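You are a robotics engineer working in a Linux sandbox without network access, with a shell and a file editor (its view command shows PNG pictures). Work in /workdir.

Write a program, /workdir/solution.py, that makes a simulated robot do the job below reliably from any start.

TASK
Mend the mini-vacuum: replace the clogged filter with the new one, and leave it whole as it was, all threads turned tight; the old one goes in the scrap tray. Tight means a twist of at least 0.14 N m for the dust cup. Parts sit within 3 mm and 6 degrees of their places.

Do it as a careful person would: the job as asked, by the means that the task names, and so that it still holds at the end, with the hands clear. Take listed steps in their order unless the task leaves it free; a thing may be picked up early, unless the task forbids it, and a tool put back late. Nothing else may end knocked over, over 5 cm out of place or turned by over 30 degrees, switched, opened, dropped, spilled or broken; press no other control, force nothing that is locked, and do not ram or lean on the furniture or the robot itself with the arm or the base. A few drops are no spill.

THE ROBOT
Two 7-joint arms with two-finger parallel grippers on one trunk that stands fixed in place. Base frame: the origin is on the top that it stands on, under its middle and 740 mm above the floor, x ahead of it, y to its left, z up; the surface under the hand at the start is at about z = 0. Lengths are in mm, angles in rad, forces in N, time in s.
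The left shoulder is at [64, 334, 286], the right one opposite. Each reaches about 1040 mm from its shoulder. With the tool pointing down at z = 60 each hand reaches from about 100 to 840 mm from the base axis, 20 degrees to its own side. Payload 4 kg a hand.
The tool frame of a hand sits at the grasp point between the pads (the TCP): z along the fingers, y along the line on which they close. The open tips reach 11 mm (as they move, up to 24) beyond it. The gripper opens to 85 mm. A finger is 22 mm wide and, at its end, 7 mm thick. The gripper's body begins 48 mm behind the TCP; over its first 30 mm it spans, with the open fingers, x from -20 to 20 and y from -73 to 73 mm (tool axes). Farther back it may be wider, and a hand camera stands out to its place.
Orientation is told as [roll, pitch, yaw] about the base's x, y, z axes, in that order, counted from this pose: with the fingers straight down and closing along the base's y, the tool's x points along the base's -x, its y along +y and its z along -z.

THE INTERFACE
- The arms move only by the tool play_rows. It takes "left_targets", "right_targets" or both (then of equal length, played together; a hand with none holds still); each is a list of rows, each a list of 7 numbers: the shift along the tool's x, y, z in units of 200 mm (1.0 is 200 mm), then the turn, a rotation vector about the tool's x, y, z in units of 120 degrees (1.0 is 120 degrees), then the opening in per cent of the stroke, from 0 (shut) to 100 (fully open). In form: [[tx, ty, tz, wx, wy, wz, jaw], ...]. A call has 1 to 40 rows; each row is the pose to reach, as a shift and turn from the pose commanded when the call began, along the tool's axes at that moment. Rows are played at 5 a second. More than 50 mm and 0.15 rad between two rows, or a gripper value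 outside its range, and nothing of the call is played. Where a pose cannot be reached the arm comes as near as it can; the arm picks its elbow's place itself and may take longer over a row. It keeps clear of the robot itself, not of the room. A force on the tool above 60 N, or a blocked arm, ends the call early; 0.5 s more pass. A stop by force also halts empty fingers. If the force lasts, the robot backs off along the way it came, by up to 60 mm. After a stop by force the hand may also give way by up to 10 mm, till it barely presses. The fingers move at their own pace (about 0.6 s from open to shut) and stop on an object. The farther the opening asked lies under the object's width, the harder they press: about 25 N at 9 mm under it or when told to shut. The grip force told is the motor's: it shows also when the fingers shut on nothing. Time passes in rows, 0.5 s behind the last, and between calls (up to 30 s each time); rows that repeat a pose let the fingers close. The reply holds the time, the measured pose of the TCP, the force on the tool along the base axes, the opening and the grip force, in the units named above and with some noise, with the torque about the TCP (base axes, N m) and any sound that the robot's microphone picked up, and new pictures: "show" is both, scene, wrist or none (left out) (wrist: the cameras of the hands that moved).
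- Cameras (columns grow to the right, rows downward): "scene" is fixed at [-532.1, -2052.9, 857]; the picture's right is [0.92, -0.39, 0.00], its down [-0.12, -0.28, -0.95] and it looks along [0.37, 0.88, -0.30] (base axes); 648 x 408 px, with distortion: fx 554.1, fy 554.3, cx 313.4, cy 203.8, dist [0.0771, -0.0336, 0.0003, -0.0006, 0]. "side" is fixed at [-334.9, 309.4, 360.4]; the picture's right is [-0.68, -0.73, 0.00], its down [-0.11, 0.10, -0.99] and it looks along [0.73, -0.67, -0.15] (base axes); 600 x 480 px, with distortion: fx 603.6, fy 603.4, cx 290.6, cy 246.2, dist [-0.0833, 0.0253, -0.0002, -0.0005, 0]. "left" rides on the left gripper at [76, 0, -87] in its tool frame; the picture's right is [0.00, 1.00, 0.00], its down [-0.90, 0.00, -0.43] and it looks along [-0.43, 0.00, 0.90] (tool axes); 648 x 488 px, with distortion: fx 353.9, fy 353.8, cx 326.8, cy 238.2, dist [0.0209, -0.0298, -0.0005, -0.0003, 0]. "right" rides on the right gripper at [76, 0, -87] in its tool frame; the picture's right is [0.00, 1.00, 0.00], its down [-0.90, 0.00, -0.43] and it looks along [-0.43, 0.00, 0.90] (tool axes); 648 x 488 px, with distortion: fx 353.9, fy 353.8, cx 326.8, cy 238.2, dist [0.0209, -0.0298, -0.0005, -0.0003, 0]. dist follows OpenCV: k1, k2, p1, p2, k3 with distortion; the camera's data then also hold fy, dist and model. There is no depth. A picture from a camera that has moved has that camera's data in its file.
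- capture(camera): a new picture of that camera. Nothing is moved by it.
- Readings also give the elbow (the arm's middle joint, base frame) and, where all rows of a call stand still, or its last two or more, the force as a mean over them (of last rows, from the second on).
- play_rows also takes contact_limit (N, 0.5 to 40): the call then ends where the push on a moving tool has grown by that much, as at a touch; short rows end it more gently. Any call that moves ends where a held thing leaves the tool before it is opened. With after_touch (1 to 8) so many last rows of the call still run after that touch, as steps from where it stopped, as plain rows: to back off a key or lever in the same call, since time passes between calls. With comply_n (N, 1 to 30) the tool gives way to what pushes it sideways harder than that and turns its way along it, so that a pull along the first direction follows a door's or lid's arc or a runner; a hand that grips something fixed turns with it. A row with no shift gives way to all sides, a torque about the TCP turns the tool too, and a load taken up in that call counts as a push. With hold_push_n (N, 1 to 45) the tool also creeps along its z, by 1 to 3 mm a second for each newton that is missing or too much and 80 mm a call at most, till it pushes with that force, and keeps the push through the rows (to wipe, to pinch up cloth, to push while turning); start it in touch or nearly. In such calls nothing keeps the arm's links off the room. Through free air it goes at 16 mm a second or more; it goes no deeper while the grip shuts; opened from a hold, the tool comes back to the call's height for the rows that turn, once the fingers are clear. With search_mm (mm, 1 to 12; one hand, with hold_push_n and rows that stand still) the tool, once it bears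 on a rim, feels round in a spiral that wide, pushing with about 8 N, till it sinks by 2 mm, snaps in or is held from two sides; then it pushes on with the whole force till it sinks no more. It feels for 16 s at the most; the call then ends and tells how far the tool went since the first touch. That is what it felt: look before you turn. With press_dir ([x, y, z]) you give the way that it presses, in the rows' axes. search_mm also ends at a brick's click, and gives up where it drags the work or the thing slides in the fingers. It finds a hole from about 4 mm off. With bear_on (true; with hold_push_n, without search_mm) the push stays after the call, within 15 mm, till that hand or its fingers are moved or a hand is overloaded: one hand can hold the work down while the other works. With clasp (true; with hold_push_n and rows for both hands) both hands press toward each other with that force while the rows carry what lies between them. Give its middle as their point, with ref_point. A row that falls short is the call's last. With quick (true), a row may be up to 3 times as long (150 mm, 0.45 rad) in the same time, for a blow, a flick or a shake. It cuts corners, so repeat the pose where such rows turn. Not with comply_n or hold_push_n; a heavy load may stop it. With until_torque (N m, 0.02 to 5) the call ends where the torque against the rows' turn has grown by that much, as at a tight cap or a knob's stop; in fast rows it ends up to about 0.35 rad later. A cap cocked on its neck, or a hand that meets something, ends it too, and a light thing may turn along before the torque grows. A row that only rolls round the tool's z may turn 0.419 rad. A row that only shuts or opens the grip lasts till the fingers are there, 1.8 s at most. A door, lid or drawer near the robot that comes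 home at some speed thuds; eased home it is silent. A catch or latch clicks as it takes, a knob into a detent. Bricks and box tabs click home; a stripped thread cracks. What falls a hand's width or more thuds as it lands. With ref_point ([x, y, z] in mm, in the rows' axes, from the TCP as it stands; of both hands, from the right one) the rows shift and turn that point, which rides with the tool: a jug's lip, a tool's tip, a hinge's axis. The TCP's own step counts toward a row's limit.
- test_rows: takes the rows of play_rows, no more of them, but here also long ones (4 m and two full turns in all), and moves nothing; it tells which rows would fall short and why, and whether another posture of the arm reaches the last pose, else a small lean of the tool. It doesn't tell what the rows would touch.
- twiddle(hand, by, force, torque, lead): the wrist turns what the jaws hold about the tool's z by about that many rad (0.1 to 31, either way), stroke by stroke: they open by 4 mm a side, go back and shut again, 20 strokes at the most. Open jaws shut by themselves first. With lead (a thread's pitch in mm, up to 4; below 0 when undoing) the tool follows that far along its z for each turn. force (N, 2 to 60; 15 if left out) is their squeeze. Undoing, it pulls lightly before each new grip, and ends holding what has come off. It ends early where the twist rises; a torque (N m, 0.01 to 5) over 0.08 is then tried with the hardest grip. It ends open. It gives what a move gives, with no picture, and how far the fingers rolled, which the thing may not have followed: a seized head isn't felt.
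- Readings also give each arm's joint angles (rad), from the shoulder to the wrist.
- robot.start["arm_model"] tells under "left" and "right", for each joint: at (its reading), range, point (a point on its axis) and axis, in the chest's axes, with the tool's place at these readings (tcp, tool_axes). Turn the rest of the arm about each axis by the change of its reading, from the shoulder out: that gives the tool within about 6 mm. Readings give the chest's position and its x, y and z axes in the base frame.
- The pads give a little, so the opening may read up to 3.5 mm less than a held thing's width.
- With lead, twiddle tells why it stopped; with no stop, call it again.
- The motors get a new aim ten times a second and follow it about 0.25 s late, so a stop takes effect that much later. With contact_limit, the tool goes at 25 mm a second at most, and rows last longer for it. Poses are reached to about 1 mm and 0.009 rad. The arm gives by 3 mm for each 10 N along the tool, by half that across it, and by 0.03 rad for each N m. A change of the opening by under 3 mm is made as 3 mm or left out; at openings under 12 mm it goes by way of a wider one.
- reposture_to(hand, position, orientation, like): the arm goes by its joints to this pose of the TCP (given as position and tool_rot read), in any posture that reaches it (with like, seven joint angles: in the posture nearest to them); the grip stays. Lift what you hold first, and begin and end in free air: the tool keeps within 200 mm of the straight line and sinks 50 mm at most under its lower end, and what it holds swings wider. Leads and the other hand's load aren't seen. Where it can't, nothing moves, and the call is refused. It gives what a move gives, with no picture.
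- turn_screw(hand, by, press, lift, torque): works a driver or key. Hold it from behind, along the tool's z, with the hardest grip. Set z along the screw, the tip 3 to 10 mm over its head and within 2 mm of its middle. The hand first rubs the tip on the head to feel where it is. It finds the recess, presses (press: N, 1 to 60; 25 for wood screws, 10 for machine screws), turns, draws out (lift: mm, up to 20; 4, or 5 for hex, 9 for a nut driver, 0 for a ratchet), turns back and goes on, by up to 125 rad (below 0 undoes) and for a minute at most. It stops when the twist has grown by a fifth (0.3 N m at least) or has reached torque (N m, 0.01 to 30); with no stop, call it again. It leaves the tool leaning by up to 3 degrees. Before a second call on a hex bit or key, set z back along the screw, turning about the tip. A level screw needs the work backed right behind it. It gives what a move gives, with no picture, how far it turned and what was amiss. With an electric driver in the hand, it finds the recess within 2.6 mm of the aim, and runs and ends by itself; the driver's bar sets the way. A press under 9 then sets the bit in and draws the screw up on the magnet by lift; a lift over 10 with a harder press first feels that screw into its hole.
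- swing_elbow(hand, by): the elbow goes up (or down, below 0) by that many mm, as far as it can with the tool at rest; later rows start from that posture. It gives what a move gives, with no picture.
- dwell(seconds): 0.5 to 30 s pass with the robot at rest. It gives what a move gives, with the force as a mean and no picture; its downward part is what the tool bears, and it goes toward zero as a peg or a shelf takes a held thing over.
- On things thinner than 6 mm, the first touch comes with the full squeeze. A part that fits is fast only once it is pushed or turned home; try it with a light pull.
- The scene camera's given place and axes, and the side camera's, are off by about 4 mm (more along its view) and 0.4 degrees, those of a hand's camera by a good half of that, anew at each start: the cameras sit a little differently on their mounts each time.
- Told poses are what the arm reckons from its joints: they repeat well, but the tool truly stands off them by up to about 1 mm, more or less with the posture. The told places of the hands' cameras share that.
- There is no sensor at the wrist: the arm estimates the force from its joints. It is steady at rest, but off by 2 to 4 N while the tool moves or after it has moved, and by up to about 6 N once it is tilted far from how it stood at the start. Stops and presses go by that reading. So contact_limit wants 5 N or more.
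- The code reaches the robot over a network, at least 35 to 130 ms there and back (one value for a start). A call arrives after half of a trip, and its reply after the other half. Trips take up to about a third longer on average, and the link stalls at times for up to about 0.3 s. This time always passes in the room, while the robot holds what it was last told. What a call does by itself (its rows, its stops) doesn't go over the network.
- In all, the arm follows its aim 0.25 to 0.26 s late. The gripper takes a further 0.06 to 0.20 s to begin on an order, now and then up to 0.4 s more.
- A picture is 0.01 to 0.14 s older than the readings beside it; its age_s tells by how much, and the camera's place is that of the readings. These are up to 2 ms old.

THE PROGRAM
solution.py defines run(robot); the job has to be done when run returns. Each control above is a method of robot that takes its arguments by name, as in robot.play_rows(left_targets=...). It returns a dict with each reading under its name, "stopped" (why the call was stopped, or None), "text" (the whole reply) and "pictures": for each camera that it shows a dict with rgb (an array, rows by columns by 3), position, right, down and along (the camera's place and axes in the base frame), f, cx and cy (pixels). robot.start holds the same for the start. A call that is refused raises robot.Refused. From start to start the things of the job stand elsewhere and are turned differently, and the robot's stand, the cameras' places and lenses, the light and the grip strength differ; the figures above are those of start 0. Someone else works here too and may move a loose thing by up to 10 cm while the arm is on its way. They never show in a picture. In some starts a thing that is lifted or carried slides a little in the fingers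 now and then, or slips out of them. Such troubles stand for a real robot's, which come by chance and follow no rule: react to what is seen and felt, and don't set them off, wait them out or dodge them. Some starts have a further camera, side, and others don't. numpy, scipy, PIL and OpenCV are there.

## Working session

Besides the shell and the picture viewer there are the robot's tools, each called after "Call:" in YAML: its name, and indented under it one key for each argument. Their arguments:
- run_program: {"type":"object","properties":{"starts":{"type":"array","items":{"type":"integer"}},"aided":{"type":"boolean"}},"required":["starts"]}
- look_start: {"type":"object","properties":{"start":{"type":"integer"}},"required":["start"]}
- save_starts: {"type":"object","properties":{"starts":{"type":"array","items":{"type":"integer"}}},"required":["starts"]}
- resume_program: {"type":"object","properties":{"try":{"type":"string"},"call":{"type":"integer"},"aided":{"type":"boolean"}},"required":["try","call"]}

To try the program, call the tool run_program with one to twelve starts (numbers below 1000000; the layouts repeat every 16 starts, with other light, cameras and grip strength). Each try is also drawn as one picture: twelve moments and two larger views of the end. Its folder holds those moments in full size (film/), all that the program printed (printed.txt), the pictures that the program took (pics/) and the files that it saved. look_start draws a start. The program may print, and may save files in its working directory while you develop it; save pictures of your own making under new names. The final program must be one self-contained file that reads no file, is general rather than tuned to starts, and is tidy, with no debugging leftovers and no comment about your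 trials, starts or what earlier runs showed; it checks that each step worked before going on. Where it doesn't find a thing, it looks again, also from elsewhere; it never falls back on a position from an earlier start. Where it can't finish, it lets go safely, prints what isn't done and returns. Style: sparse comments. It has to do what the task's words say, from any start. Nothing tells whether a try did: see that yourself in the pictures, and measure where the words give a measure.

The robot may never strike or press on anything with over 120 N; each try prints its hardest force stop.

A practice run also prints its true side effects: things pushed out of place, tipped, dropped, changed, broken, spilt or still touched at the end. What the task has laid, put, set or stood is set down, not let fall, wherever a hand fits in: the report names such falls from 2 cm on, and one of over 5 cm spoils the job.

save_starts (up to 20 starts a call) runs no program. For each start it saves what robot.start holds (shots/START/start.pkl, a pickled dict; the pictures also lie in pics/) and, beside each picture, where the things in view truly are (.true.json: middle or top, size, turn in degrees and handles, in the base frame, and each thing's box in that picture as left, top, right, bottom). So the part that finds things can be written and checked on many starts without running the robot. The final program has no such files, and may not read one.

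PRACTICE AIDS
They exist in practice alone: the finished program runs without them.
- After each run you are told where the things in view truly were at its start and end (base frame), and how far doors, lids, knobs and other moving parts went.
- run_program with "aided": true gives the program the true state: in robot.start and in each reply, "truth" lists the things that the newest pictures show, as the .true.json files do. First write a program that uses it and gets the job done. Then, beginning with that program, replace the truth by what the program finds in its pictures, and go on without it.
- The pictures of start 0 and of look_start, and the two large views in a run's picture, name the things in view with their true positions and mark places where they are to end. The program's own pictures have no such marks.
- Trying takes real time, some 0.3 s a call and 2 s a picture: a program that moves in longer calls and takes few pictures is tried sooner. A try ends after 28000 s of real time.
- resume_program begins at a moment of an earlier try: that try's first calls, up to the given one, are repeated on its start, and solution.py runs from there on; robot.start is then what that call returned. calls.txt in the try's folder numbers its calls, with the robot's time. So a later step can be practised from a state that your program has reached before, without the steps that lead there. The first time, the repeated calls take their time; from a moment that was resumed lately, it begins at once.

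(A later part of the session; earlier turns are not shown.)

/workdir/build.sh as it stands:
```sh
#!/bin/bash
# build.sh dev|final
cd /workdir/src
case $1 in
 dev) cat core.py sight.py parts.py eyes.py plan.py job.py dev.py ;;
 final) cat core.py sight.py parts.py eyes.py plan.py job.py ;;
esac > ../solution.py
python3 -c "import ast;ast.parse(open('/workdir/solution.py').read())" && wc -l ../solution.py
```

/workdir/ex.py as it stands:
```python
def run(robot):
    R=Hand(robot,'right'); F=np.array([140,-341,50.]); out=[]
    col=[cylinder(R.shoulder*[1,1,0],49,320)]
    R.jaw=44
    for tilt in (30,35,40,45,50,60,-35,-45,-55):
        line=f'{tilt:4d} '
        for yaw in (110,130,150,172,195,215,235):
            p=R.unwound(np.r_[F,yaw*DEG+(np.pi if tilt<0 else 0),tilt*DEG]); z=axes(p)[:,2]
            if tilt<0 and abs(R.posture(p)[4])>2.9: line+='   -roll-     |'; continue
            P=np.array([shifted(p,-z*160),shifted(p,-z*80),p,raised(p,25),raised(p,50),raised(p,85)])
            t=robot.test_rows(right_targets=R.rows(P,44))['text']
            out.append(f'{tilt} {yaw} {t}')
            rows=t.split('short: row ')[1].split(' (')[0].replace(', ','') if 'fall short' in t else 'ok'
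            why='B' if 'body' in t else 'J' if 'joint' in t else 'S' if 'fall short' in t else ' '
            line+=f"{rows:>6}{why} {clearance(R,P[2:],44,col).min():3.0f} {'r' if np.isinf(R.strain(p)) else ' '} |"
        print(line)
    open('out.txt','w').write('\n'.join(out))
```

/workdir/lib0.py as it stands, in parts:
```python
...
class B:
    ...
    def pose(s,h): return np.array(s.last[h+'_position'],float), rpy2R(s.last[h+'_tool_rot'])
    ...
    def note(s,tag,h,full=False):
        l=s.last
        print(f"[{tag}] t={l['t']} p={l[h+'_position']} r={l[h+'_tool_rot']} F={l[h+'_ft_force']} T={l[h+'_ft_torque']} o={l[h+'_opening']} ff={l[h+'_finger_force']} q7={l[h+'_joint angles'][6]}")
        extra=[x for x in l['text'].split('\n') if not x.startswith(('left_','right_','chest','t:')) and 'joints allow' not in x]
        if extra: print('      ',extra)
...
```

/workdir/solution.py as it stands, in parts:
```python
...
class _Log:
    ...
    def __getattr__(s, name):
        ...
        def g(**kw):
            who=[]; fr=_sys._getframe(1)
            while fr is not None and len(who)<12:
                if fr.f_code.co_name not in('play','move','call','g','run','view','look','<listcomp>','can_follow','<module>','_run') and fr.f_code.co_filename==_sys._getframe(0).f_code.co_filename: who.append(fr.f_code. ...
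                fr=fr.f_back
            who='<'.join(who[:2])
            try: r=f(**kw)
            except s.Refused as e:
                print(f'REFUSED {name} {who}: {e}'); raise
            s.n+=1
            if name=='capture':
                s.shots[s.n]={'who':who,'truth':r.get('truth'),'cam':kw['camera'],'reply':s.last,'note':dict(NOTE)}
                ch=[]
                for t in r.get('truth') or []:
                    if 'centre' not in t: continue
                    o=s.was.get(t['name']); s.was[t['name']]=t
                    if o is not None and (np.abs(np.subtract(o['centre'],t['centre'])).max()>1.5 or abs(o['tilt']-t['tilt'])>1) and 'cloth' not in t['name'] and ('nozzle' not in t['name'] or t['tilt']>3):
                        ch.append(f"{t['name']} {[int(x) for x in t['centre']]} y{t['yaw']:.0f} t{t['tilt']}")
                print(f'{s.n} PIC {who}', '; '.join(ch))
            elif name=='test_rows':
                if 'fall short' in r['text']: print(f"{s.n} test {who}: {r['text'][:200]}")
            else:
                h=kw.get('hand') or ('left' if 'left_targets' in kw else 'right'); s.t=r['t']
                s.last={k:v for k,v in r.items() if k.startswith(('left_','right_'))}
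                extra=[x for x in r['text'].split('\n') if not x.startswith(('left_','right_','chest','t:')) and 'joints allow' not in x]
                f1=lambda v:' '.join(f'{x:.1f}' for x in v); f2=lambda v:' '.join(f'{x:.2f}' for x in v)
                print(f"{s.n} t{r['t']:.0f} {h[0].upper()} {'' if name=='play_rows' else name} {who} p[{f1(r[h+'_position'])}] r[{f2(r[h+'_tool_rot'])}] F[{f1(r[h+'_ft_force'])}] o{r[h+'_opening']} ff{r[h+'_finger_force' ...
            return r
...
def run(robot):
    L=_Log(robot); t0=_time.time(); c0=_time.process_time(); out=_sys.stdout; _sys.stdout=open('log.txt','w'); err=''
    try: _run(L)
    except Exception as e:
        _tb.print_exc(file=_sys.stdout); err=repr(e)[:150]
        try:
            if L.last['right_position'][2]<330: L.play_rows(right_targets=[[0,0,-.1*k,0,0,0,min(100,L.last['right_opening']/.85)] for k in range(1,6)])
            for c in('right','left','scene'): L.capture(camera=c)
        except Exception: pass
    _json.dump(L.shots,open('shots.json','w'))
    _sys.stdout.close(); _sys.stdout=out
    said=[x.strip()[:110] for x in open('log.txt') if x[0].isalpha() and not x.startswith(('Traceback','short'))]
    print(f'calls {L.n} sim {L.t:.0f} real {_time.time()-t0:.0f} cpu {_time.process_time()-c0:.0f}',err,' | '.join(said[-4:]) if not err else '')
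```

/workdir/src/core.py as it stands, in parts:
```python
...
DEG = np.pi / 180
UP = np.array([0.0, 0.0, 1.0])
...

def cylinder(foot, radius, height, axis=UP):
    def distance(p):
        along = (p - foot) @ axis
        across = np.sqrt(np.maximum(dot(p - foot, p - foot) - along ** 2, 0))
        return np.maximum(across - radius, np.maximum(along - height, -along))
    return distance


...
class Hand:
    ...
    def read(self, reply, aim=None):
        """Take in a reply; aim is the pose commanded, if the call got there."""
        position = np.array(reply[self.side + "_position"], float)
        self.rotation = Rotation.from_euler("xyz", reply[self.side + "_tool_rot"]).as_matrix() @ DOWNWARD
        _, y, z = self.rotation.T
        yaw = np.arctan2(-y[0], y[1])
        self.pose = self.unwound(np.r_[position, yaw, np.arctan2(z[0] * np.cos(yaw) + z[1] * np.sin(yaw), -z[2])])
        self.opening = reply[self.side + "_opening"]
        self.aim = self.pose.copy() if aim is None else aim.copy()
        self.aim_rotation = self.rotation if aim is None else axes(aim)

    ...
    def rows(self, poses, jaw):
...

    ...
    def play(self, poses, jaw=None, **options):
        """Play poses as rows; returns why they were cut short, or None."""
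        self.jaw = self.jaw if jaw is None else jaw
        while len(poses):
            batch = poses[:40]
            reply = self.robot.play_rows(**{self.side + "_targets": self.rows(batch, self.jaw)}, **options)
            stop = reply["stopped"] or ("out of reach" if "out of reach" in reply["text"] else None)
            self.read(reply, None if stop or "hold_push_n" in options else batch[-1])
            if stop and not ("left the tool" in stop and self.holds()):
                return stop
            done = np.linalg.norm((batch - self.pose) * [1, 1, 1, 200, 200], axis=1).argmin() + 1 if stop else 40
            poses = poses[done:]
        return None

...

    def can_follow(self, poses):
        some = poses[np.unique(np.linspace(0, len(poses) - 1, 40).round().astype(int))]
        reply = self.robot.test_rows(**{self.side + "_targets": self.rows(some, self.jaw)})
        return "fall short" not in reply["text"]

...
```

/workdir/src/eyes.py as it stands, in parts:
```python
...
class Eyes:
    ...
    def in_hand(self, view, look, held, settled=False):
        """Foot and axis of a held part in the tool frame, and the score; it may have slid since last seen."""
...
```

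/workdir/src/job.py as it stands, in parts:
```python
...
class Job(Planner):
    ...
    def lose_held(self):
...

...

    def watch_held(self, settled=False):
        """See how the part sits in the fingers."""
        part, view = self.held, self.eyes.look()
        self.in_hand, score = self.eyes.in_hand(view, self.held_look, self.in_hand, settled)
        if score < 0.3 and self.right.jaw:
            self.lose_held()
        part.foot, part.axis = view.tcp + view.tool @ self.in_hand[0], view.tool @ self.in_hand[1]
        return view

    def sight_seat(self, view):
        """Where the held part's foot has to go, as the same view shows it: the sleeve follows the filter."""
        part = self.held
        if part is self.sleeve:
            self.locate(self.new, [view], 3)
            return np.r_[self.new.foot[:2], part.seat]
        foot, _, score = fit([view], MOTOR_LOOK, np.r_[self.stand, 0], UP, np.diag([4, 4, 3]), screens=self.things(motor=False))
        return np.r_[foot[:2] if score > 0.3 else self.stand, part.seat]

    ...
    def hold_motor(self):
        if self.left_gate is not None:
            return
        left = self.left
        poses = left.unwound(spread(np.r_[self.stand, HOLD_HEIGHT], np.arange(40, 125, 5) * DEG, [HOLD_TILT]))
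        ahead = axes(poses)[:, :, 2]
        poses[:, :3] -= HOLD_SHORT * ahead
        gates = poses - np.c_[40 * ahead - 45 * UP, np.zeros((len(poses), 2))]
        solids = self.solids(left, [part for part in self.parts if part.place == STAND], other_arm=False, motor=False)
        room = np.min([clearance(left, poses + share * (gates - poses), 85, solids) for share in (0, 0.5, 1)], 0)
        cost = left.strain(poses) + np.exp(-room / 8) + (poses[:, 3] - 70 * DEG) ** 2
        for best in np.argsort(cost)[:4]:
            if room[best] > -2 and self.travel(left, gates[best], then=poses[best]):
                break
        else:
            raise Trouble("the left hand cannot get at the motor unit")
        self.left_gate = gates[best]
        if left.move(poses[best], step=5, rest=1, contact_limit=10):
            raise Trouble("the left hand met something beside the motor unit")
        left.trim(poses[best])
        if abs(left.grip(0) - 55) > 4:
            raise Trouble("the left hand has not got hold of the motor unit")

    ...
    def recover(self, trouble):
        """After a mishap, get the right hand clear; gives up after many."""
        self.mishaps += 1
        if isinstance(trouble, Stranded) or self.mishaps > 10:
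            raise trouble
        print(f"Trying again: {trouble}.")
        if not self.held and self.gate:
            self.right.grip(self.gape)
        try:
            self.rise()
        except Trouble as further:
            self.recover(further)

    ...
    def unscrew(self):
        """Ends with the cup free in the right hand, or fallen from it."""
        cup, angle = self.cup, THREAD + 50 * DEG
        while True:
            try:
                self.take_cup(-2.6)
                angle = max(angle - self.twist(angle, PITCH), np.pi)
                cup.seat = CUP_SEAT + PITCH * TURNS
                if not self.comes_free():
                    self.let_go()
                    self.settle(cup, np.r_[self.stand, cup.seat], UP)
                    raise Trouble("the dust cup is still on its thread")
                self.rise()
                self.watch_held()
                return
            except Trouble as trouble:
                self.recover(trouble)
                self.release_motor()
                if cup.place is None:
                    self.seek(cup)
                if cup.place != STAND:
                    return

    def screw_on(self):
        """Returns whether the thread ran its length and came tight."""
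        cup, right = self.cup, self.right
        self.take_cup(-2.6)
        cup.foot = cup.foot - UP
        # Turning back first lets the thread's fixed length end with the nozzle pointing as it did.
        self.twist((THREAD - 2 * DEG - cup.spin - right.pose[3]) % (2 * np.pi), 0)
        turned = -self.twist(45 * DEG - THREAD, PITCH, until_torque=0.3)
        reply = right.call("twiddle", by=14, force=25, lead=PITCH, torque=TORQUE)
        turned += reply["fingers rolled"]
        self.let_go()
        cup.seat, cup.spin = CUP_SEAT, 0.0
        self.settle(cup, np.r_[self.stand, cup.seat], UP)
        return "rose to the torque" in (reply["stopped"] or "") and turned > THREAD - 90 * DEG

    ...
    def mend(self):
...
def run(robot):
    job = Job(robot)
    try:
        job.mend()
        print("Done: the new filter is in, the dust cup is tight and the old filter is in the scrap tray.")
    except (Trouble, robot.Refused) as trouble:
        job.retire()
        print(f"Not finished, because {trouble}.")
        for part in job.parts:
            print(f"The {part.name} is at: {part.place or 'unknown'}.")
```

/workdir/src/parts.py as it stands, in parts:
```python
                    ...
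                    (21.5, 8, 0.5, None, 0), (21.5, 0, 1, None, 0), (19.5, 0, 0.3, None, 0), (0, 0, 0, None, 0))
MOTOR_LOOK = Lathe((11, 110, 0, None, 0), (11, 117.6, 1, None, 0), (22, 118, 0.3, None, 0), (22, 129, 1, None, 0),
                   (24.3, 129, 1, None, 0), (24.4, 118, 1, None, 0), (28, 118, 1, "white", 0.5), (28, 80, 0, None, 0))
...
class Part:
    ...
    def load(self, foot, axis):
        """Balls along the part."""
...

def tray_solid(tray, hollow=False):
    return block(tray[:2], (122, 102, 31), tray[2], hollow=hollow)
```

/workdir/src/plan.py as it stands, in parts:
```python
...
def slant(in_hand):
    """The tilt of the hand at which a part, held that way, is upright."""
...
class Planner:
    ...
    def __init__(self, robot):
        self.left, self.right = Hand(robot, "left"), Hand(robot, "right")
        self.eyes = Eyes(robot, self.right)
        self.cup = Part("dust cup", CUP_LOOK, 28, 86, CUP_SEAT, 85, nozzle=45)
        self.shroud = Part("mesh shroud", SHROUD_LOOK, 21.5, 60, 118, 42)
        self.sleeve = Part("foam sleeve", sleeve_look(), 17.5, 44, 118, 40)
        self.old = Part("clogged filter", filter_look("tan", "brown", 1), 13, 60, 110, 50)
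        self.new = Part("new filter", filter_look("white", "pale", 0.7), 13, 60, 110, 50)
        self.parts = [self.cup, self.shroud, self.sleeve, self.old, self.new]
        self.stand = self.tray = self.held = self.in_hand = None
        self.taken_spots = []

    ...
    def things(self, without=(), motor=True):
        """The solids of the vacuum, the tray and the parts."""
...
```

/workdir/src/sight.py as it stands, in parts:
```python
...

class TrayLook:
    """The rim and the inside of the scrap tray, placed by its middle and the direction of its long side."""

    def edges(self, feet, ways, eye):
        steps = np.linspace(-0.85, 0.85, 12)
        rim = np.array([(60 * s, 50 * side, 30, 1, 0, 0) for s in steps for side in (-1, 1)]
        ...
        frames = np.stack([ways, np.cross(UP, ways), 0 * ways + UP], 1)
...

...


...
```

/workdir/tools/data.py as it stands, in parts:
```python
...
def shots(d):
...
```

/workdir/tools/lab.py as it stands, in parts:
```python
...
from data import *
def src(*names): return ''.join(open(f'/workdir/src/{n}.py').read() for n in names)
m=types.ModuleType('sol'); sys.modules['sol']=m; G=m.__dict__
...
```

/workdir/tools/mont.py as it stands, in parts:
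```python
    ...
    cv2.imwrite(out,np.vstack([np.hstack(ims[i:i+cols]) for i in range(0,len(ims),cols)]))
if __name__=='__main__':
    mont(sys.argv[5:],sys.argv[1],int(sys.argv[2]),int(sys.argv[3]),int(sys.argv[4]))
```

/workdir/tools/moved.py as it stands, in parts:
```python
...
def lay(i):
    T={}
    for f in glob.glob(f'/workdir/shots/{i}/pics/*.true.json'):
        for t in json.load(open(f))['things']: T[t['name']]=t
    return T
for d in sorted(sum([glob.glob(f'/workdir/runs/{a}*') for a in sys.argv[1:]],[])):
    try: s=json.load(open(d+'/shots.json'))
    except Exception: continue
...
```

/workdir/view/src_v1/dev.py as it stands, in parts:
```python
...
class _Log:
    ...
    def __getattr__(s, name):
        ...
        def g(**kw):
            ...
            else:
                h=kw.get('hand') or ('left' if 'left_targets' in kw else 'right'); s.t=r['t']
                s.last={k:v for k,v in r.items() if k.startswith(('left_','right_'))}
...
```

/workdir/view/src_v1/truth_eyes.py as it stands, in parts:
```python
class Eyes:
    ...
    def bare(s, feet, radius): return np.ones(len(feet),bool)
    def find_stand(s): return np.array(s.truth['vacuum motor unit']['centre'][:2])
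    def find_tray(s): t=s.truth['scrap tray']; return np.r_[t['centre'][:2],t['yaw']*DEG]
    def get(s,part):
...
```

```bash
cd /workdir && cat > tools/fake.py <<'E'
"""kinematic stand-in for logic tests: python3 tools/fake.py [layouts...] ; DROP=n env: n random drops/seed"""
import sys,pickle,json,glob,numpy as np,time,traceback,os,types
from scipy.spatial.transform import Rotation as Rot
R0=np.diag([-1.,1,-1]); UP=np.array([0,0,1.])
def src(*names): return ''.join(open(f'/workdir/src/{n}.py').read() for n in names)
m=types.ModuleType('sol'); sys.modules['sol']=m; G=m.__dict__
exec(compile(src('core','sight','parts','eyes','plan','job'),'sol','exec'),G)
def layout(i):
    T={}
    for f in glob.glob(f'/workdir/shots/{i}/pics/*.true.json'):
        for t in json.load(open(f))['things']: T[t['name']]=t
    return T['vacuum motor unit']['centre'][:2],T['new filter']['centre'][:2],T['scrap']['top'][:2]+[T['scrap']['yaw']]
DIM={'dust cup':(28,131),'mesh shroud':(21.5,60),'foam sleeve':(17.5,44),'clogged filter':(13,60),'new filter':(13,60)}
class Fake:
    class Refused(Exception): pass
    def __init__(s,i,V,F,T,drop=None,rng=None):
        s.start=pickle.load(open(f'/workdir/shots/{i}/start.pkl','rb')); s.T=np.r_[T[:2],np.radians(T[2])]; s.V=V; s.drop=drop; s.rng=rng
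        s.p={h:np.array(s.start[h+'_position']) for h in('left','right')}; s.R={h:np.eye(3)@R0 for h in s.p}; s.o={h:85. for h in s.p}
        s.things={n:[np.r_[V,110. if 'filter' in n else 118.],UP] for n in DIM}; s.things['new filter'][0]=np.r_[F,0.]
        s.held=None; s.log=[]; s.n=0; s.takes=0; s.thread=3*np.pi; s.t=0
    def reply(s,text='',stopped=None):
        r={'stopped':stopped,'text':text,'t':0}
        for h in s.p: r.update({h+'_position':list(s.p[h]),h+'_tool_rot':list(Rot.from_matrix(s.R[h]@R0).as_euler('xyz')),h+'_opening':s.o[h]})
        return r
    def test_rows(s,**k): return {'text':''}
    def fall(s):
        n=s.held; r,L=DIM[n]; rng=s.rng; s.held=None; s.o['right']=0
        sol=G['bench'](s.V)+G['trunk']()+[G['cylinder'](np.array([60,-330.,0]),50,300),G['tray_solid'](s.T,True)]+[G['cylinder'](f,DIM[k][0],DIM[k][1],a) for k,(f,a) in s.things.items() if k!=n]
        while 1:
            c=np.r_[s.p['right'][:2]+rng.normal(size=2)*60,0]; u=rng.random(); z=4*(G['tray_solid'](s.T)(c)<0)
            if u<.15: f,a=c+z*UP,UP
            elif u<.3 and n!='dust cup': f,a=c+(L+z)*UP,-UP
            else: a=G['level'](np.array(rng.uniform(0,7))); f=c+(r+z)*UP-a*L/2
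            P=f+np.linspace(0,L,9)[:,None]*a
            if min(x(P).min() for x in sol)>r+MARGIN and c[0]>40: break
        s.things[n]=[f,a]; s.log.append(f"DROP({c[0]-s.V[0]:.0f},{c[1]-s.V[1]:.0f},{'T' if z else ''}{'up' if a[2]>.5 else 'inv' if a[2]<-.5 else int(np.degrees(np.arctan2(a[1],a[0])))})")
    def play_rows(s,**k):
        s.n+=1
        h='left' if 'left_targets' in k else 'right'; rows=np.array(k[h+'_targets']); p,R=s.p[h],s.R[h]; lp,lR=p,R; stop=None
        assert len(rows)<=40; s.t+=.6+len(rows)*.2
        for r in rows:
            q=p+R@r[:3]*200; Q=R@Rot.from_rotvec(r[3:6]*np.radians(120)).as_matrix()
            assert np.linalg.norm(q-lp)<50 and np.linalg.norm(Rot.from_matrix(lR.T@Q).as_rotvec())<(0.15 if abs(lR[:,2]@Q[:,2]-1)>1e-6 else .419),'row too long'
            if h=='right' and s.held:
                f=q+Q@s.off; a=Q@s.ax; rr,L=DIM[s.held]; c=f+a*L/2; on=np.hypot(*(c[:2]-s.V))<10
                if s.held=='dust cup' and on and f[2]<126: s.thread=np.clip(s.thread+Rot.from_matrix(lR.T@Q).as_rotvec()[2],0,3*np.pi)
                seat={'dust cup':124-s.thread*2/np.pi,'mesh shroud':118,'foam sleeve':118}.get(s.held,110) if on else (4 if G['tray_solid'](s.T)(c*[1,1,0])<0 else 0)
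                low=c[2]-L/2*abs(a[2])-rr*np.hypot(*a[:2])
                if low<seat-.5 and k.get('contact_limit'): q[2]+=seat-low; stop='touch'
                s.things[s.held]=[q+Q@s.off,a]
            lp,lR=q,Q
            if stop: break
        s.p[h],s.R[h]=lp,lR; j=rows[-1,6]*.85
        if h=='left': s.o[h]=max(j,55) if lp[2]<110 else j
        elif s.held:
            if j>s.o[h]+2 and j>40: s.note('p',lp,lR); s.held=None; s.o[h]=j
            elif s.drop and s.takes in s.drop and s.things[s.held][0][2]>70 and np.hypot(*(lp[:2]-s.V))>20: s.drop.remove(s.takes); s.fall(); stop='the held thing left the tool'
        else:
            s.o[h]=j
            for n,(f,a) in s.things.items():
                r,L=DIM[n]; d=lp-f; t=d@a
                if j<2*r and 0<t<L and np.linalg.norm(d-t*a)<16:
                    s.held=n; s.off=lR.T@(f-lp); s.ax=lR.T@a; s.o[h]=2*r; s.takes+=1; s.note('t',lp,lR); assert abs(s.ax[1])<.15,'skew'; break
        return s.reply(stopped=stop)
    def note(s,k,p,R):
        yaw=np.arctan2(-R[0,1],R[1,1]); tilt=np.arctan2(R[0,2]*np.cos(yaw)+R[1,2]*np.sin(yaw),-R[2,2]); V=s.V
        s.log.append(f"{k}:{s.held.split()[0][:3]}"+(f"({p[0]-V[0]:.0f},{p[1]-V[1]:.0f})" if np.hypot(*(p[:2]-V))>10 else '')+f"{np.degrees(yaw):.0f}"+(f"/{np.degrees(tilt):.0f}" if abs(tilt)>.02 else '')+('_' if abs(s.things[s.held][1][2])<.5 else ''))
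    def reposture_to(s,hand,position,orientation,like): s.p[hand]=np.array(position); s.R[hand]=Rot.from_euler('xyz',orientation).as_matrix()@R0; return s.reply()
    def twiddle(s,hand,by,**k):
        rolled=3*np.pi-s.thread; s.thread=3*np.pi; s.things['dust cup'][0][2]=118; s.held=None; s.o[hand]=70
        return {**s.reply(stopped='the twist at the wrist rose to the torque asked for'),'fingers rolled':rolled}
MARGIN=float(os.environ.get('MARGIN',10))
def stub(r):
    E=G['Eyes']; J={}
    def truth(look):
        if look is G['MOTOR_LOOK']: return np.r_[r.V,0],UP
        if isinstance(look,G['TrayLook']): return np.r_[r.T[:2],0],G['level'](r.T[2])
        for p in J['job'].parts:
            if p.look is look: return r.things[p.name]
        return r.things['foam sleeve']
    def fit(views,look,foot,up,shifts,turns=(),pivot=None,screens=()):
        f,a=truth(look)
        if look is J['job'].sleeve.look and a@up<0: f,a=f+44*a,-a
        return (f.copy(),a.copy(),.8) if np.linalg.norm(f-foot)<10 and abs(a@up)>.95 else (foot,up,.2)
    def search(views,look,feet,ups,middle=0,screens=(),free=False):
        f,a=truth(look); ups=np.broadcast_to(ups,feet.shape); c=ups@a
        ok=(np.linalg.norm(feet-f,axis=1)<12)&((abs(c) if isinstance(look,G['TrayLook']) else c)>.98)
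        return (f.copy(),a.copy(),.8) if ok.any() else (None,None,0)
    G['fit'],G['search']=fit,search
    E.shot=lambda s:types.SimpleNamespace(tcp=r.p['right'],tool=r.R['right']); E.develop=lambda s,v:v; E.calibrate=lambda s,v,p:.8; E.still_bare=lambda *a:True
    E.bare=lambda s,f,rad:(f[:,1]<r.V[1]+120-rad)&(f[:,1]>r.V[1]-228+rad)
    return J
def go(i,V,F,T,drop=None,seed=0):
    r=Fake(i%16,np.array(V,float),np.array(F,float),np.array(T,float),drop,np.random.default_rng(seed)); t=time.time(); G['print']=lambda *a:r.log.append('['+' '.join(a)[14:]+']') if 'slipped' not in a[0] else 0; err=''
    J=stub(r); J['job']=G['Job'](r)
    try: J['job'].mend()
    except Exception as e: err='FAIL '+repr(e)+(traceback.format_exc() if not isinstance(e,G['Trouble']) else '')
    return r,err,f'{i} {V} {time.time()-t:.0f}s T{r.t:.0f} '
if __name__=='__main__':
    D=int(os.environ.get('DROP',0))
    for i in map(int,sys.argv[1:] or range(16)):
        if not D: r,err,o=go(i,*layout(i)); print(o,' '.join(r.log),err,flush=True)
        for seed in range(D):
            rng=np.random.default_rng(i*100+seed); r,err,o=go(i,*layout(i),[int(rng.integers(2,10))],i*100+seed)
            k=[j for j,x in enumerate(r.log) if 'DROP' in x]
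            if k:
                n=r.log[k[0]-1][2:5]; L=[]
                for x in r.log[k[0]-1:]:
                    if x[1]==':' and x[2:5]!=n: break
                    L.append(x)
                print(o,' '.join(L[:12]),err,flush=True)
            else: print(o,'nodrop',err,flush=True)
E
(python3 tools/fake.py 0 1 2 3 4 5 6 7 > /tmp/f1.txt 2>&1 &) ; python3 tools/fake.py 8 9 10 11 12 13 14 15 > /tmp/f2.txt 2>&1; sleep 5; cat /tmp/f1.txt /tmp/f2.txt | cut -c1-480 | head -60
```

```text
0 [230.0, -200.0] 5s T317  t:dus66 p:dus12 t:dus63 p:dus(136,-44)144 t:mes-144 p:mes(122,82)-120 t:foa-144 p:foa(-46,96)-96 t:clo-144/10 p:clo(44,-144)168/10 t:new(-86,-163)162/40 p:new-144/40 t:foa(-46,96)-108 p:foa-144 t:mes(122,82)-120 p:mes-144 t:dus(136,-44)-162 p:dus-144 t:dus66 p:dus63 t:dus12 p:dus63 t:dus170 
1 [280.0, -200.0] 8s T315  t:dus60 p:dus5 t:dus55 p:dus(122,-142)-144 t:mes-150 p:mes(136,-15)-168 t:foa-150 p:foa(135,82)-120 t:clo-150/20 p:clo(-31,-128)-162/20 t:new(29,119)-90 p:new-150 t:foa(135,82)-126 p:foa-150 t:mes(136,-15)-162 p:mes-150 t:dus(122,-141)-144 p:dus-150 t:dus60 p:dus56 t:dus5 p:dus56 t:dus-144 
2 [230.0, -200.0] 6s T318  t:dus66 p:dus12 t:dus63 p:dus(122,-142)-144 t:mes-144 p:mes(136,82)-120 t:foa-144 p:foa(136,-30)-144 t:clo-144/20 p:clo(-1,-148)150/20 t:new(-42,67)-84/20 p:new-144/20 t:foa(136,-30)-162 p:foa-144 t:mes(136,82)-120 p:mes-144 t:dus(122,-142)-150 p:dus-144 t:dus66 p:dus63 t:dus12 p:dus63 t:dus-130 
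3 [230.0, -200.0] 5s T318  t:dus66 p:dus12 t:dus63 p:dus(136,-72)168 t:mes-144 p:mes(136,96)-96 t:foa-144 p:foa(136,26)-120 t:clo-144/10 p:clo(49,-144)-174/10 t:new(-75,57)-66/20 p:new-144/20 t:foa(136,26)-114 p:foa-144 t:mes(136,96)-102 p:mes-144 t:dus(136,-72)-150 p:dus-144 t:dus66 p:dus63 t:dus12 p:dus63 t:dus-178 
4 [280.0, -200.0] 7s T317  t:dus60 p:dus5 t:dus56 p:dus(122,-142)-144 t:mes-150 p:mes(123,82)-120 t:foa-150 p:foa(137,-31)-144 t:clo-150/20 p:clo(-51,-133)162/20 t:new(-95,53)-84/20 p:new-150/20 t:foa(136,-31)-162 p:foa-150 t:mes(123,82)-120 p:mes-150 t:dus(122,-142)-144 p:dus-150 t:dus60 p:dus56 t:dus5 p:dus56 t:dus-144 
5 [280.0, -200.0] 6s T318  t:dus60 p:dus5 t:dus56 p:dus(136,-43)144 t:mes-150 p:mes(122,82)-120 t:foa-150 p:foa(-46,96)-96 t:clo-150 p:clo(97,-164)-144 t:new(-115,-36)-90/30 p:new-156/30 t:foa(-46,96)-108 p:foa-150 t:mes(122,82)-120 p:mes-150 t:dus(136,-44)-168 p:dus-150 t:dus60 p:dus56 t:dus5 p:dus56 t:dus168 
6 [330.0, -200.0] 7s T317  t:dus54 p:dus0 t:dus51 p:dus(136,-114)-168 t:mes-156 p:mes(122,82)-120 t:foa-156 p:foa(-102,96)-96 t:clo-156 p:clo(1,-157)150 t:new(-142,-192)96/30 p:new-156/30 t:foa(-102,96)-108 p:foa-156 t:mes(122,82)-120 p:mes-156 t:dus(136,-114)-174 p:dus-156 t:dus54 p:dus51 t:dus0 p:dus51 t:dus-142 
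7 [280.0, -300.0] 7s T319  t:dus36 p:dus-18 t:dus33 p:dus(136,-114)168 t:mes-174 p:mes(122,82)-120 t:foa-174 p:foa(136,-2)144 t:clo-174/10 p:clo(-11,-128)126/10 t:new(-133,-43)162/40 p:new-174/40 t:foa(136,-2)144 p:foa-174 t:mes(122,82)-120 p:mes-174 t:dus(136,-114)168 p:dus-174 t:dus36 p:dus33 t:dus-18 p:dus33 t:dus-166 
8 [230.0, -200.0] 7s T316  t:dus66 p:dus12 t:dus63 p:dus(150,-142)-144 t:mes-144 p:mes(136,96)-96 t:foa-144 p:foa(-46,96)-96 t:clo-144/20 p:clo(19,-147)-150/20 t:new(105,-17)-168 p:new-144 t:foa(-46,96)-108 p:foa-144 t:mes(136,96)-102 p:mes-144 t:dus(150,-142)-144 p:dus-144 t:dus66 p:dus63 t:dus12 p:dus63 t:dus-136 
9 [230.0, -200.0] 6s T317  t:dus66 p:dus12 t:dus63 p:dus(150,-86)-168 t:mes-144 p:mes(136,96)-96 t:foa-144/10 p:foa(-130,96)-96/10 t:clo-144/10 p:clo(48,-150)168/10 t:new(79,19)-126 p:new-144 t:foa(-130,96)-96/10 p:foa-144/10 t:mes(136,96)-102 p:mes-144 t:dus(150,-86)-174 p:dus-144 t:dus66 p:dus63 t:dus12 p:dus63 t:dus-130 
10 [330.0, -300.0] 9s T319  t:dus36 p:dus-19 t:dus32 p:dus(136,-142)-144 t:mes-174 p:mes(122,82)-120 t:foa-174 p:foa(136,-16)144 t:clo-174/20 p:clo(-147,-133)144/20 t:new(1,-104)132 p:new-174 t:foa(136,-16)156 p:foa-174 t:mes(122,82)-120 p:mes-174 t:dus(136,-142)156 p:dus-174 t:dus36 p:dus55 t:dus-19 p:dus32 t:dus-85 
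11 [330.0, -250.0] 7s T317  t:dus48 p:dus-9 t:dus42 p:dus(122,-114)168 t:mes-162 p:mes(122,82)-120 t:foa-162 p:foa(-46,96)-96 t:clo-162/10 p:clo(-47,-131)168/10 t:new(-158,4)-138/30 p:new-162/30 t:foa(-46,96)-108 p:foa-162 t:mes(122,82)-120 p:mes-162 t:dus(122,-114)168 p:dus-162 t:dus48 p:dus42 t:dus-9 p:dus42 t:dus-160 
12 [330.0, -200.0] 7s T314  t:dus54 p:dus0 t:dus51 p:dus(122,-128)-144 t:mes-156 p:mes(122,82)-120 t:foa-156 p:foa(-102,96)-96 t:clo-156 p:clo(-15,-137)174 t:new(-141,-160)168/30 p:new-156/30 t:foa(-102,96)-108 p:foa-156 t:mes(122,82)-120 p:mes-156 t:dus(122,-128)180 p:dus-156 t:dus54 p:dus97 t:dus0 p:dus51 t:dus-66 
13 [280.0, -250.0] 7s T326  t:dus48 p:dus-5 t:dus45 p:dus(24,-184)96 t:mes-162/20 p:mes(-172,96)-96/20 t:foa-162 p:foa(136,96)-96 t:clo-162 p:clo(131,-93)156 t:new(60,55)-174 p:new-162 t:foa(136,96)-108 p:foa-162 t:mes(-172,96)-96/20 p:mes-162/20 t:dus(24,-184)90 p:dus-162 t:dus48 p:dus45 t:dus-5 p:dus45 t:dus-147 
14 [230.0, -200.0] 5s T314  t:dus66 p:dus12 t:dus63 p:dus(136,-142)-144 t:mes-150 p:mes(121,82)-120 t:foa-150 p:foa(136,-29)-144 t:clo-144/20 p:clo(23,-125)-132/20 t:new(-129,24)-102/20 p:new-144/20 t:foa(136,-29)-156 p:foa-150 t:mes(121,82)-120 p:mes-150 t:dus(136,-142)-150 p:dus-144 t:dus66 p:dus63 t:dus12 p:dus63 t:dus-130 
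15 [280.0, -200.0] 6s T317  t:dus60 p:dus5 t:dus55 p:dus(151,-29)144 t:mes-150 p:mes(135,96)-96 t:foa-150 p:foa(-61,96)-96 t:clo-150 p:clo(96,-152)174 t:new(-121,-85)174/30 p:new-150/30 t:foa(-61,96)-108 p:foa-150 t:mes(135,96)-102 p:mes-150 t:dus(150,-30)-144 p:dus-150 t:dus60 p:dus56 t:dus5 p:dus56 t:dus144 
```

```bash
cd /workdir && cat > src/dev.py <<'E'


# ---------------- dev shim
import json as _json, time as _time, traceback as _tb, sys as _sys, os as _os
DROPS=False
_f1=lambda v:' '.join(f'{x:.1f}' for x in v); _f2=lambda v:' '.join(f'{x:.2f}' for x in v)
class _Log:
    def __init__(s, robot):
        s._r=robot; s.start=robot.start; s.Refused=robot.Refused; s.n=0; s.shots={}; s.was={}; s.t=0; s.job=None; s.drop=None; s.takes=0
    def __getattr__(s, name):
        f=getattr(s._r,name)
        def g(**kw):
            who=[]; fr=_sys._getframe(1)
            while fr is not None and len(who)<12:
                if fr.f_code.co_name not in('play','move','call','g','w','run','shot','look','<listcomp>','<lambda>','can_follow','<module>','_run') and fr.f_code.co_filename==_sys._getframe(0).f_code.co_filename: who.append(fr.f_code.co_name)
                fr=fr.f_back
            who='<'.join(who[:2])
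            if s.drop and name=='play_rows' and 'right_targets' in kw and s.job.held and s.job.held.name.startswith(s.drop[0][0]) and s.takes>=s.drop[0][1] and who.startswith(s.drop[0][2]):
                rows=kw['right_targets']; k=max(1,int(len(rows)*s.drop[0][3])); s.drop.pop(0); print('INJECTED drop at row',k,'of',len(rows),who)
                f(right_targets=[r[:6]+[r[6] if i<k-1 else 100] for i,r in enumerate(rows[:k+1])]); s.n+=2
                r=f(right_targets=[[0,0,0,0,0,0,rows[0][6]]]*2); r['stopped']='the held thing left the tool' if rows[0][6]==0 else None
                if rows[0][6]: s.job.right.read(r); s.job.lose_held()
            else:
                try: r=f(**kw)
                except s.Refused as e:
                    print(f'REFUSED {name} {who}: {e}'); raise
                s.n+=1
            if name=='capture':
                s.shots[s.n]={'who':who,'truth':r.get('truth'),'cam':kw['camera'],'reply':s.last,'error':list(s.job.eyes.error)}
                ch=[]
                for t in r.get('truth') or []:
                    if 'centre' not in t: continue
                    o=s.was.get(t['name']); s.was[t['name']]=t
                    if o is not None and (np.abs(np.subtract(o['centre'],t['centre'])).max()>1.5 or abs(o['tilt']-t['tilt'])>1) and 'cloth' not in t['name'] and ('nozzle' not in t['name'] or t['tilt']>3):
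                        ch.append(f"{t['name']} {[int(x) for x in t['centre']]} y{t['yaw']:.0f} t{t['tilt']}")
                print(f'{s.n} PIC#{len(s.shots)-1} {who}', '; '.join(ch))
            elif name=='test_rows':
                if 'fall short' in r['text']: print(f"{s.n} test {who}: {r['text'][:200]}")
            else:
                h=kw.get('hand') or ('left' if 'left_targets' in kw else 'right'); s.t=r['t']
                s.last={k:v for k,v in r.items() if k.startswith(('left_','right_'))}
                if name=='twiddle': print('   keys',[k for k in r if not k.startswith(('left_','right_'))])
                extra=[x for x in r['text'].split('\n') if not x.startswith(('left_','right_','chest','t:')) and 'joints allow' not in x]
                print(f"{s.n} t{r['t']:.0f} {h[0].upper()} {'' if name=='play_rows' else name} {who} p[{_f1(r[h+'_position'])}] r[{_f2(r[h+'_tool_rot'])}] F[{_f1(r[h+'_ft_force'])}] o{r[h+'_opening']} ff{r[h+'_finger_force']} q7 {r[h+'_joint angles'][6]:.1f}", *[x.replace('the force on the tool changed by as much as was asked','TOUCH').split('; the commanded pose')[0] for x in extra])
            return r
        return g
_L=None; _scores=[]
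def _spy(owner,name,after):
    f=owner[name] if isinstance(owner,dict) else getattr(owner,name)
    def w(*a,**k):
        n=len(_scores); r=None
        try: r=f(*a,**k); return r
        finally:
            try: after(a,r,_scores[n:])
            except Exception as e: print('   spy',name,repr(e))
    owner.__setitem__(name,w) if isinstance(owner,dict) else setattr(owner,name,w)
def _err(p):
    t=_L.was.get(p.name)
    if p.foot is None: return 'none'
    o=f'{p.place} at[{_f1(p.foot)}]'+(f' ax[{_f2(p.axis)}]' if p.axis[2]<.9999 else '')
    if t is None: return o
    return o+f" err[{_f1(p.foot+p.axis*(50 if p.nozzle else p.height/2)-t['centre'])}] t{t['tilt']}"
_spy(globals(),'fit',lambda a,r,s:_scores.append(r[2]))
_spy(globals(),'search',lambda a,r,s:print('   search',len(a[2]),f'{r[2]:.2f}',r[0] is not None and _f1(r[0])+' | '+_f2(r[1])))
_spy(Eyes,'calibrate',lambda a,r,s:print(f'   calib {r:.2f}',_f1(a[0].error*[1,1,1,57.3,57.3,57.3]),_err(a[2])))
_spy(Job,'locate',lambda a,r,s:print('   locate',a[1].name,_f2(s),_err(a[1])))
_spy(Job,'find',lambda a,r,s:print('   find',a[1].name,r,_err(a[1])))
_spy(Job,'watch_held',lambda a,r,s:print('   held',a[0].held and a[0].held.name,_f2(s),f'in[{_f1(a[0].in_hand[0])}] slant{slant(a[0].in_hand)/DEG:.1f}',a[0].held and _err(a[0].held)))
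_spy(Job,'sight_seat',lambda a,r,s:print('   seat',_f2(s),_f1(r-np.r_[a[0].stand,r[2]])))
_spy(Job,'insert',lambda a,r,s:print('   insert',a[0].held and a[0].held.name,r,'off',_f1(a[0].right.pose[:3]-a[1][:3])))
_spy(Job,'lower',lambda a,r,s:print('   lower',r,'off',_f1(a[0].right.pose[:3]-a[1][:3])))
_spy(Job,'twist',lambda a,r,s:print(f'   twist {a[1]/DEG:.0f} -> {r/DEG:.0f}'))
_spy(Job,'grasp',lambda a,r,s:setattr(_L,'takes',_L.takes+1))
_spy(Job,'__init__',lambda a,r,s:setattr(_L,'job',a[0]))
_run=run
def run(robot):
    global _L
    _L=L=_Log(robot); t0=_time.time(); c0=_time.process_time(); out=_sys.stdout; _sys.stdout=open('log.txt','w',1); err=''
    if DROPS:
        dice=np.random.default_rng(); L.drop=DROPS(dice); print('   plan',L.drop)
    try: _run(L)
    except Exception as e:
        _tb.print_exc(file=_sys.stdout); err=repr(e)[:150]
    _json.dump(L.shots,open('shots.json','w'))
    _sys.stdout.close(); _sys.stdout=out
    said=[x.strip().replace('Trying again: ','')[:70] for x in open('log.txt') if x.startswith(('Try','Not','Done','INJ'))]
    print(f'calls {L.n} sim {L.t:.0f} real {_time.time()-t0:.0f} cpu {_time.process_time()-c0:.0f}',err,' | '.join(x[:5] if x[:4]=='Done' else x for x in said[-6:]))
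E
./build.sh dev
```

```text
1503 ../solution.py
```

Call:
run_program:
  starts: [0,7,13]
  aided: true

```text
start 0: the program ran to its end; ended at 774 s after 405 calls; force stops 0; side effects: none; picture: runs/026_start0/film.png
truly, at the start (base frame, mm): vacuum motor unit middle [230.0, -200.0, 69.0], turned -90.0 degrees; new filter middle [144.0, -363.0, 30.0], turned -21.0 degrees; dust cup middle [230.0, -200.0, 168.0], turned -90.0 degrees; crevice nozzle middle [230.0, -200.0, 227.0], turned -90.0 degrees; scrap top [274.0, -344.0, 4.0], turned -104.0 degrees; light switch rocker middle [685.0, -650.0, 453.0], turned to 7.0 degrees (shut -7.0, open 7.0); mophead leaflet middle [339.0, -660.0, 133.0], turned -90.0 degrees; green spray head middle [385.0, 9.0, 56.0], turned -90.0 degrees; blue spray head middle [310.0, 9.0, 56.0], turned -90.0 degrees; scrap tray middle [274.0, -344.0, 15.0], turned -104.0 degrees; yellow spray head middle [235.0, 9.0, 56.0], turned -90.0 degrees; vacuum leaflet middle [563.0, -239.0, 133.0], turned -90.0 degrees; peg board middle [310.0, 5.0, 26.0], turned -90.0 degrees; swivel post middle [120.0, -450.0, 28.0], turned 0.0 degrees
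truly, at the end (base frame, mm): vacuum motor unit middle [229.0, -200.0, 69.0], turned -90.0 degrees; new filter middle [236.0, -199.0, 141.0], turned 77.0 degrees; foam sleeve middle [234.0, -199.0, 141.0], turned -126.0 degrees; mesh shroud middle [68.0, -146.0, 30.0], turned -21.0 degrees; dust cup middle [369.0, -244.0, 50.0], turned -64.0 degrees; crevice nozzle middle [369.0, -244.0, 109.0], turned -64.0 degrees; clogged filter middle [273.0, -342.0, 34.0], turned -126.0 degrees; scrap top [274.0, -344.0, 4.0], turned -104.0 degrees; dosing cup middle [155.0, -5.0, 28.0], turned -90.0 degrees; yellow spray head middle [235.0, 9.0, 56.0], turned -90.0 degrees; sprayer leaflet middle [569.0, 250.0, 133.0], turned -90.0 degrees; blue spray head middle [310.0, 9.0, 56.0], turned -90.0 degrees; peg board middle [310.0, 5.0, 26.0], turned -90.0 degrees; scrap tray middle [274.0, -344.0, 15.0], turned -104.0 degrees; yellow screw collar middle [155.0, 140.0, 18.0], turned -90.0 degrees; swivel post middle [120.0, -450.0, 28.0], turned 0.0 degrees
truly, parts that move: light switch rocker turns from -7 (shut) to 7 (open) degrees: 7 at the start, 7 to 7 on the way, 7 at the end
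calls 405 sim 774 real 1026 cpu 49  the mesh shroud does not go home. | the mesh shroud does not go home. | the mesh shroud does not go home. | the mesh shroud does not go home. | the mesh shroud does not go home. | Not finished, because the mesh shroud does not go home.

start 7: the program ran to its end; ended at 505 s after 281 calls; force stops 0; side effects: none; picture: runs/026_start7/film.png
truly, at the start (base frame, mm): vacuum motor unit middle [280.0, -300.0, 69.0], turned -90.0 degrees; new filter middle [140.0, -341.0, 30.0], turned -48.0 degrees; dust cup middle [280.0, -300.0, 168.0], turned -90.0 degrees; crevice nozzle middle [280.0, -300.0, 227.0], turned -90.0 degrees; scrap top [269.0, -428.0, 4.0], turned 15.0 degrees; scrap tray middle [269.0, -428.0, 15.0], turned 15.0 degrees; blue spray head middle [360.0, -91.0, 56.0], turned -90.0 degrees; green spray head middle [435.0, -91.0, 56.0], turned -90.0 degrees; yellow spray head middle [285.0, -91.0, 56.0], turned -90.0 degrees; vacuum leaflet middle [610.0, -313.0, 133.0], turned -90.0 degrees; swivel post middle [170.0, -550.0, 28.0], turned 0.0 degrees; mophead leaflet middle [389.0, -760.0, 133.0], turned -90.0 degrees; peg board middle [360.0, -95.0, 26.0], turned -90.0 degrees; dosing cup middle [205.0, -105.0, 28.0], turned -90.0 degrees; cloth gripper middle [90.0, -550.0, 8.0], turned -90.0 degrees; green screw collar middle [205.0, -30.0, 18.0], turned -90.0 degrees
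truly, at the end (base frame, mm): vacuum motor unit middle [279.0, -299.0, 69.0], turned -90.0 degrees; new filter middle [279.0, -299.0, 140.0], turned -24.0 degrees; mesh shroud middle [280.0, -300.0, 148.0], turned -91.0 degrees; dust cup middle [414.0, -419.0, 50.0], turned 147.0 degrees; crevice nozzle middle [414.0, -419.0, 109.0], turned 147.0 degrees; clogged filter middle [266.0, -439.0, 17.0], turned -120.0 degrees; scrap top [269.0, -428.0, 4.0], turned 15.0 degrees; vacuum leaflet middle [610.0, -313.0, 133.0], turned -90.0 degrees; scrap tray middle [269.0, -428.0, 15.0], turned 15.0 degrees; sprayer leaflet middle [619.0, 150.0, 133.0], turned -90.0 degrees; swivel post middle [170.0, -550.0, 28.0], turned 0.0 degrees; green spray head middle [435.0, -91.0, 56.0], turned -90.0 degrees; mophead leaflet middle [389.0, -760.0, 133.0], turned -90.0 degrees; blue spray head middle [360.0, -91.0, 56.0], turned -90.0 degrees; yellow bottle middle [450.0, 360.0, 61.0], turned -90.0 degrees; yellow spray head middle [285.0, -91.0, 56.0], turned -90.0 degrees
calls 280 sim 505 real 741 cpu 41  the clogged filter is not where it was. | the new filter does not go home. | the new filter does not go home. | Not finished, because row 1 steps farther than a row can; nothing move

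start 13: the program ran to its end; ended at 797 s after 442 calls; force stops 0; side effects: none; picture: runs/026_start13/film.png
truly, at the start (base frame, mm): vacuum motor unit middle [280.0, -250.0, 69.0], turned -90.0 degrees; new filter middle [340.0, -195.0, 30.0], turned -22.0 degrees; dust cup middle [280.0, -250.0, 168.0], turned -90.0 degrees; crevice nozzle middle [280.0, -250.0, 227.0], turned -90.0 degrees; scrap top [411.0, -343.0, 4.0], turned -88.0 degrees; green spray head middle [435.0, -41.0, 56.0], turned -90.0 degrees; blue spray head middle [360.0, -41.0, 56.0], turned -90.0 degrees; yellow spray head middle [285.0, -41.0, 56.0], turned -90.0 degrees; peg board middle [360.0, -45.0, 26.0], turned -90.0 degrees; vacuum leaflet middle [597.0, -267.0, 133.0], turned -89.0 degrees; mophead leaflet middle [389.0, -710.0, 133.0], turned -90.0 degrees; light switch rocker middle [735.0, -700.0, 453.0], turned to 7.0 degrees (shut -7.0, open 7.0); sprayer leaflet middle [619.0, 200.0, 133.0], turned -90.0 degrees; dosing cup middle [205.0, -55.0, 28.0], turned -90.0 degrees; scrap tray middle [411.0, -343.0, 15.0], turned -88.0 degrees
truly, at the end (base frame, mm): vacuum motor unit middle [281.0, -249.0, 69.0], turned -90.0 degrees; new filter middle [287.0, -247.0, 142.0], turned -68.0 degrees; foam sleeve middle [284.0, -248.0, 142.0], turned -69.0 degrees; mesh shroud middle [171.0, -193.0, 21.0], turned 11.0 degrees; dust cup middle [307.0, -419.0, 50.0], turned 73.0 degrees; crevice nozzle middle [307.0, -419.0, 109.0], turned 73.0 degrees; clogged filter middle [414.0, -344.0, 34.0], turned -82.0 degrees; scrap top [411.0, -343.0, 4.0], turned -88.0 degrees; yellow spray head middle [285.0, -41.0, 56.0], turned -90.0 degrees; dosing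 cup middle [205.0, -55.0, 28.0], turned -90.0 degrees; blue spray head middle [360.0, -41.0, 56.0], turned -90.0 degrees; green screw collar middle [205.0, 20.0, 18.0], turned -90.0 degrees; sprayer leaflet middle [619.0, 200.0, 133.0], turned -90.0 degrees; yellow screw collar middle [205.0, 90.0, 18.0], turned -90.0 degrees; peg board middle [360.0, -45.0, 26.0], turned -90.0 degrees; green spray head middle [435.0, -41.0, 56.0], turned -90.0 degrees
truly, parts that move: light switch rocker turns from -7 (shut) to 7 (open) degrees: 7 at the start, 7 to 7 on the way, 7 at the end
calls 442 sim 797 real 1021 cpu 52  the mesh shroud does not go home. | the mesh shroud does not go home. | the mesh shroud does not go home. | the mesh shroud does not go home. | the mesh shroud does not go home. | Not finished, because the mesh shroud does not go home.
```

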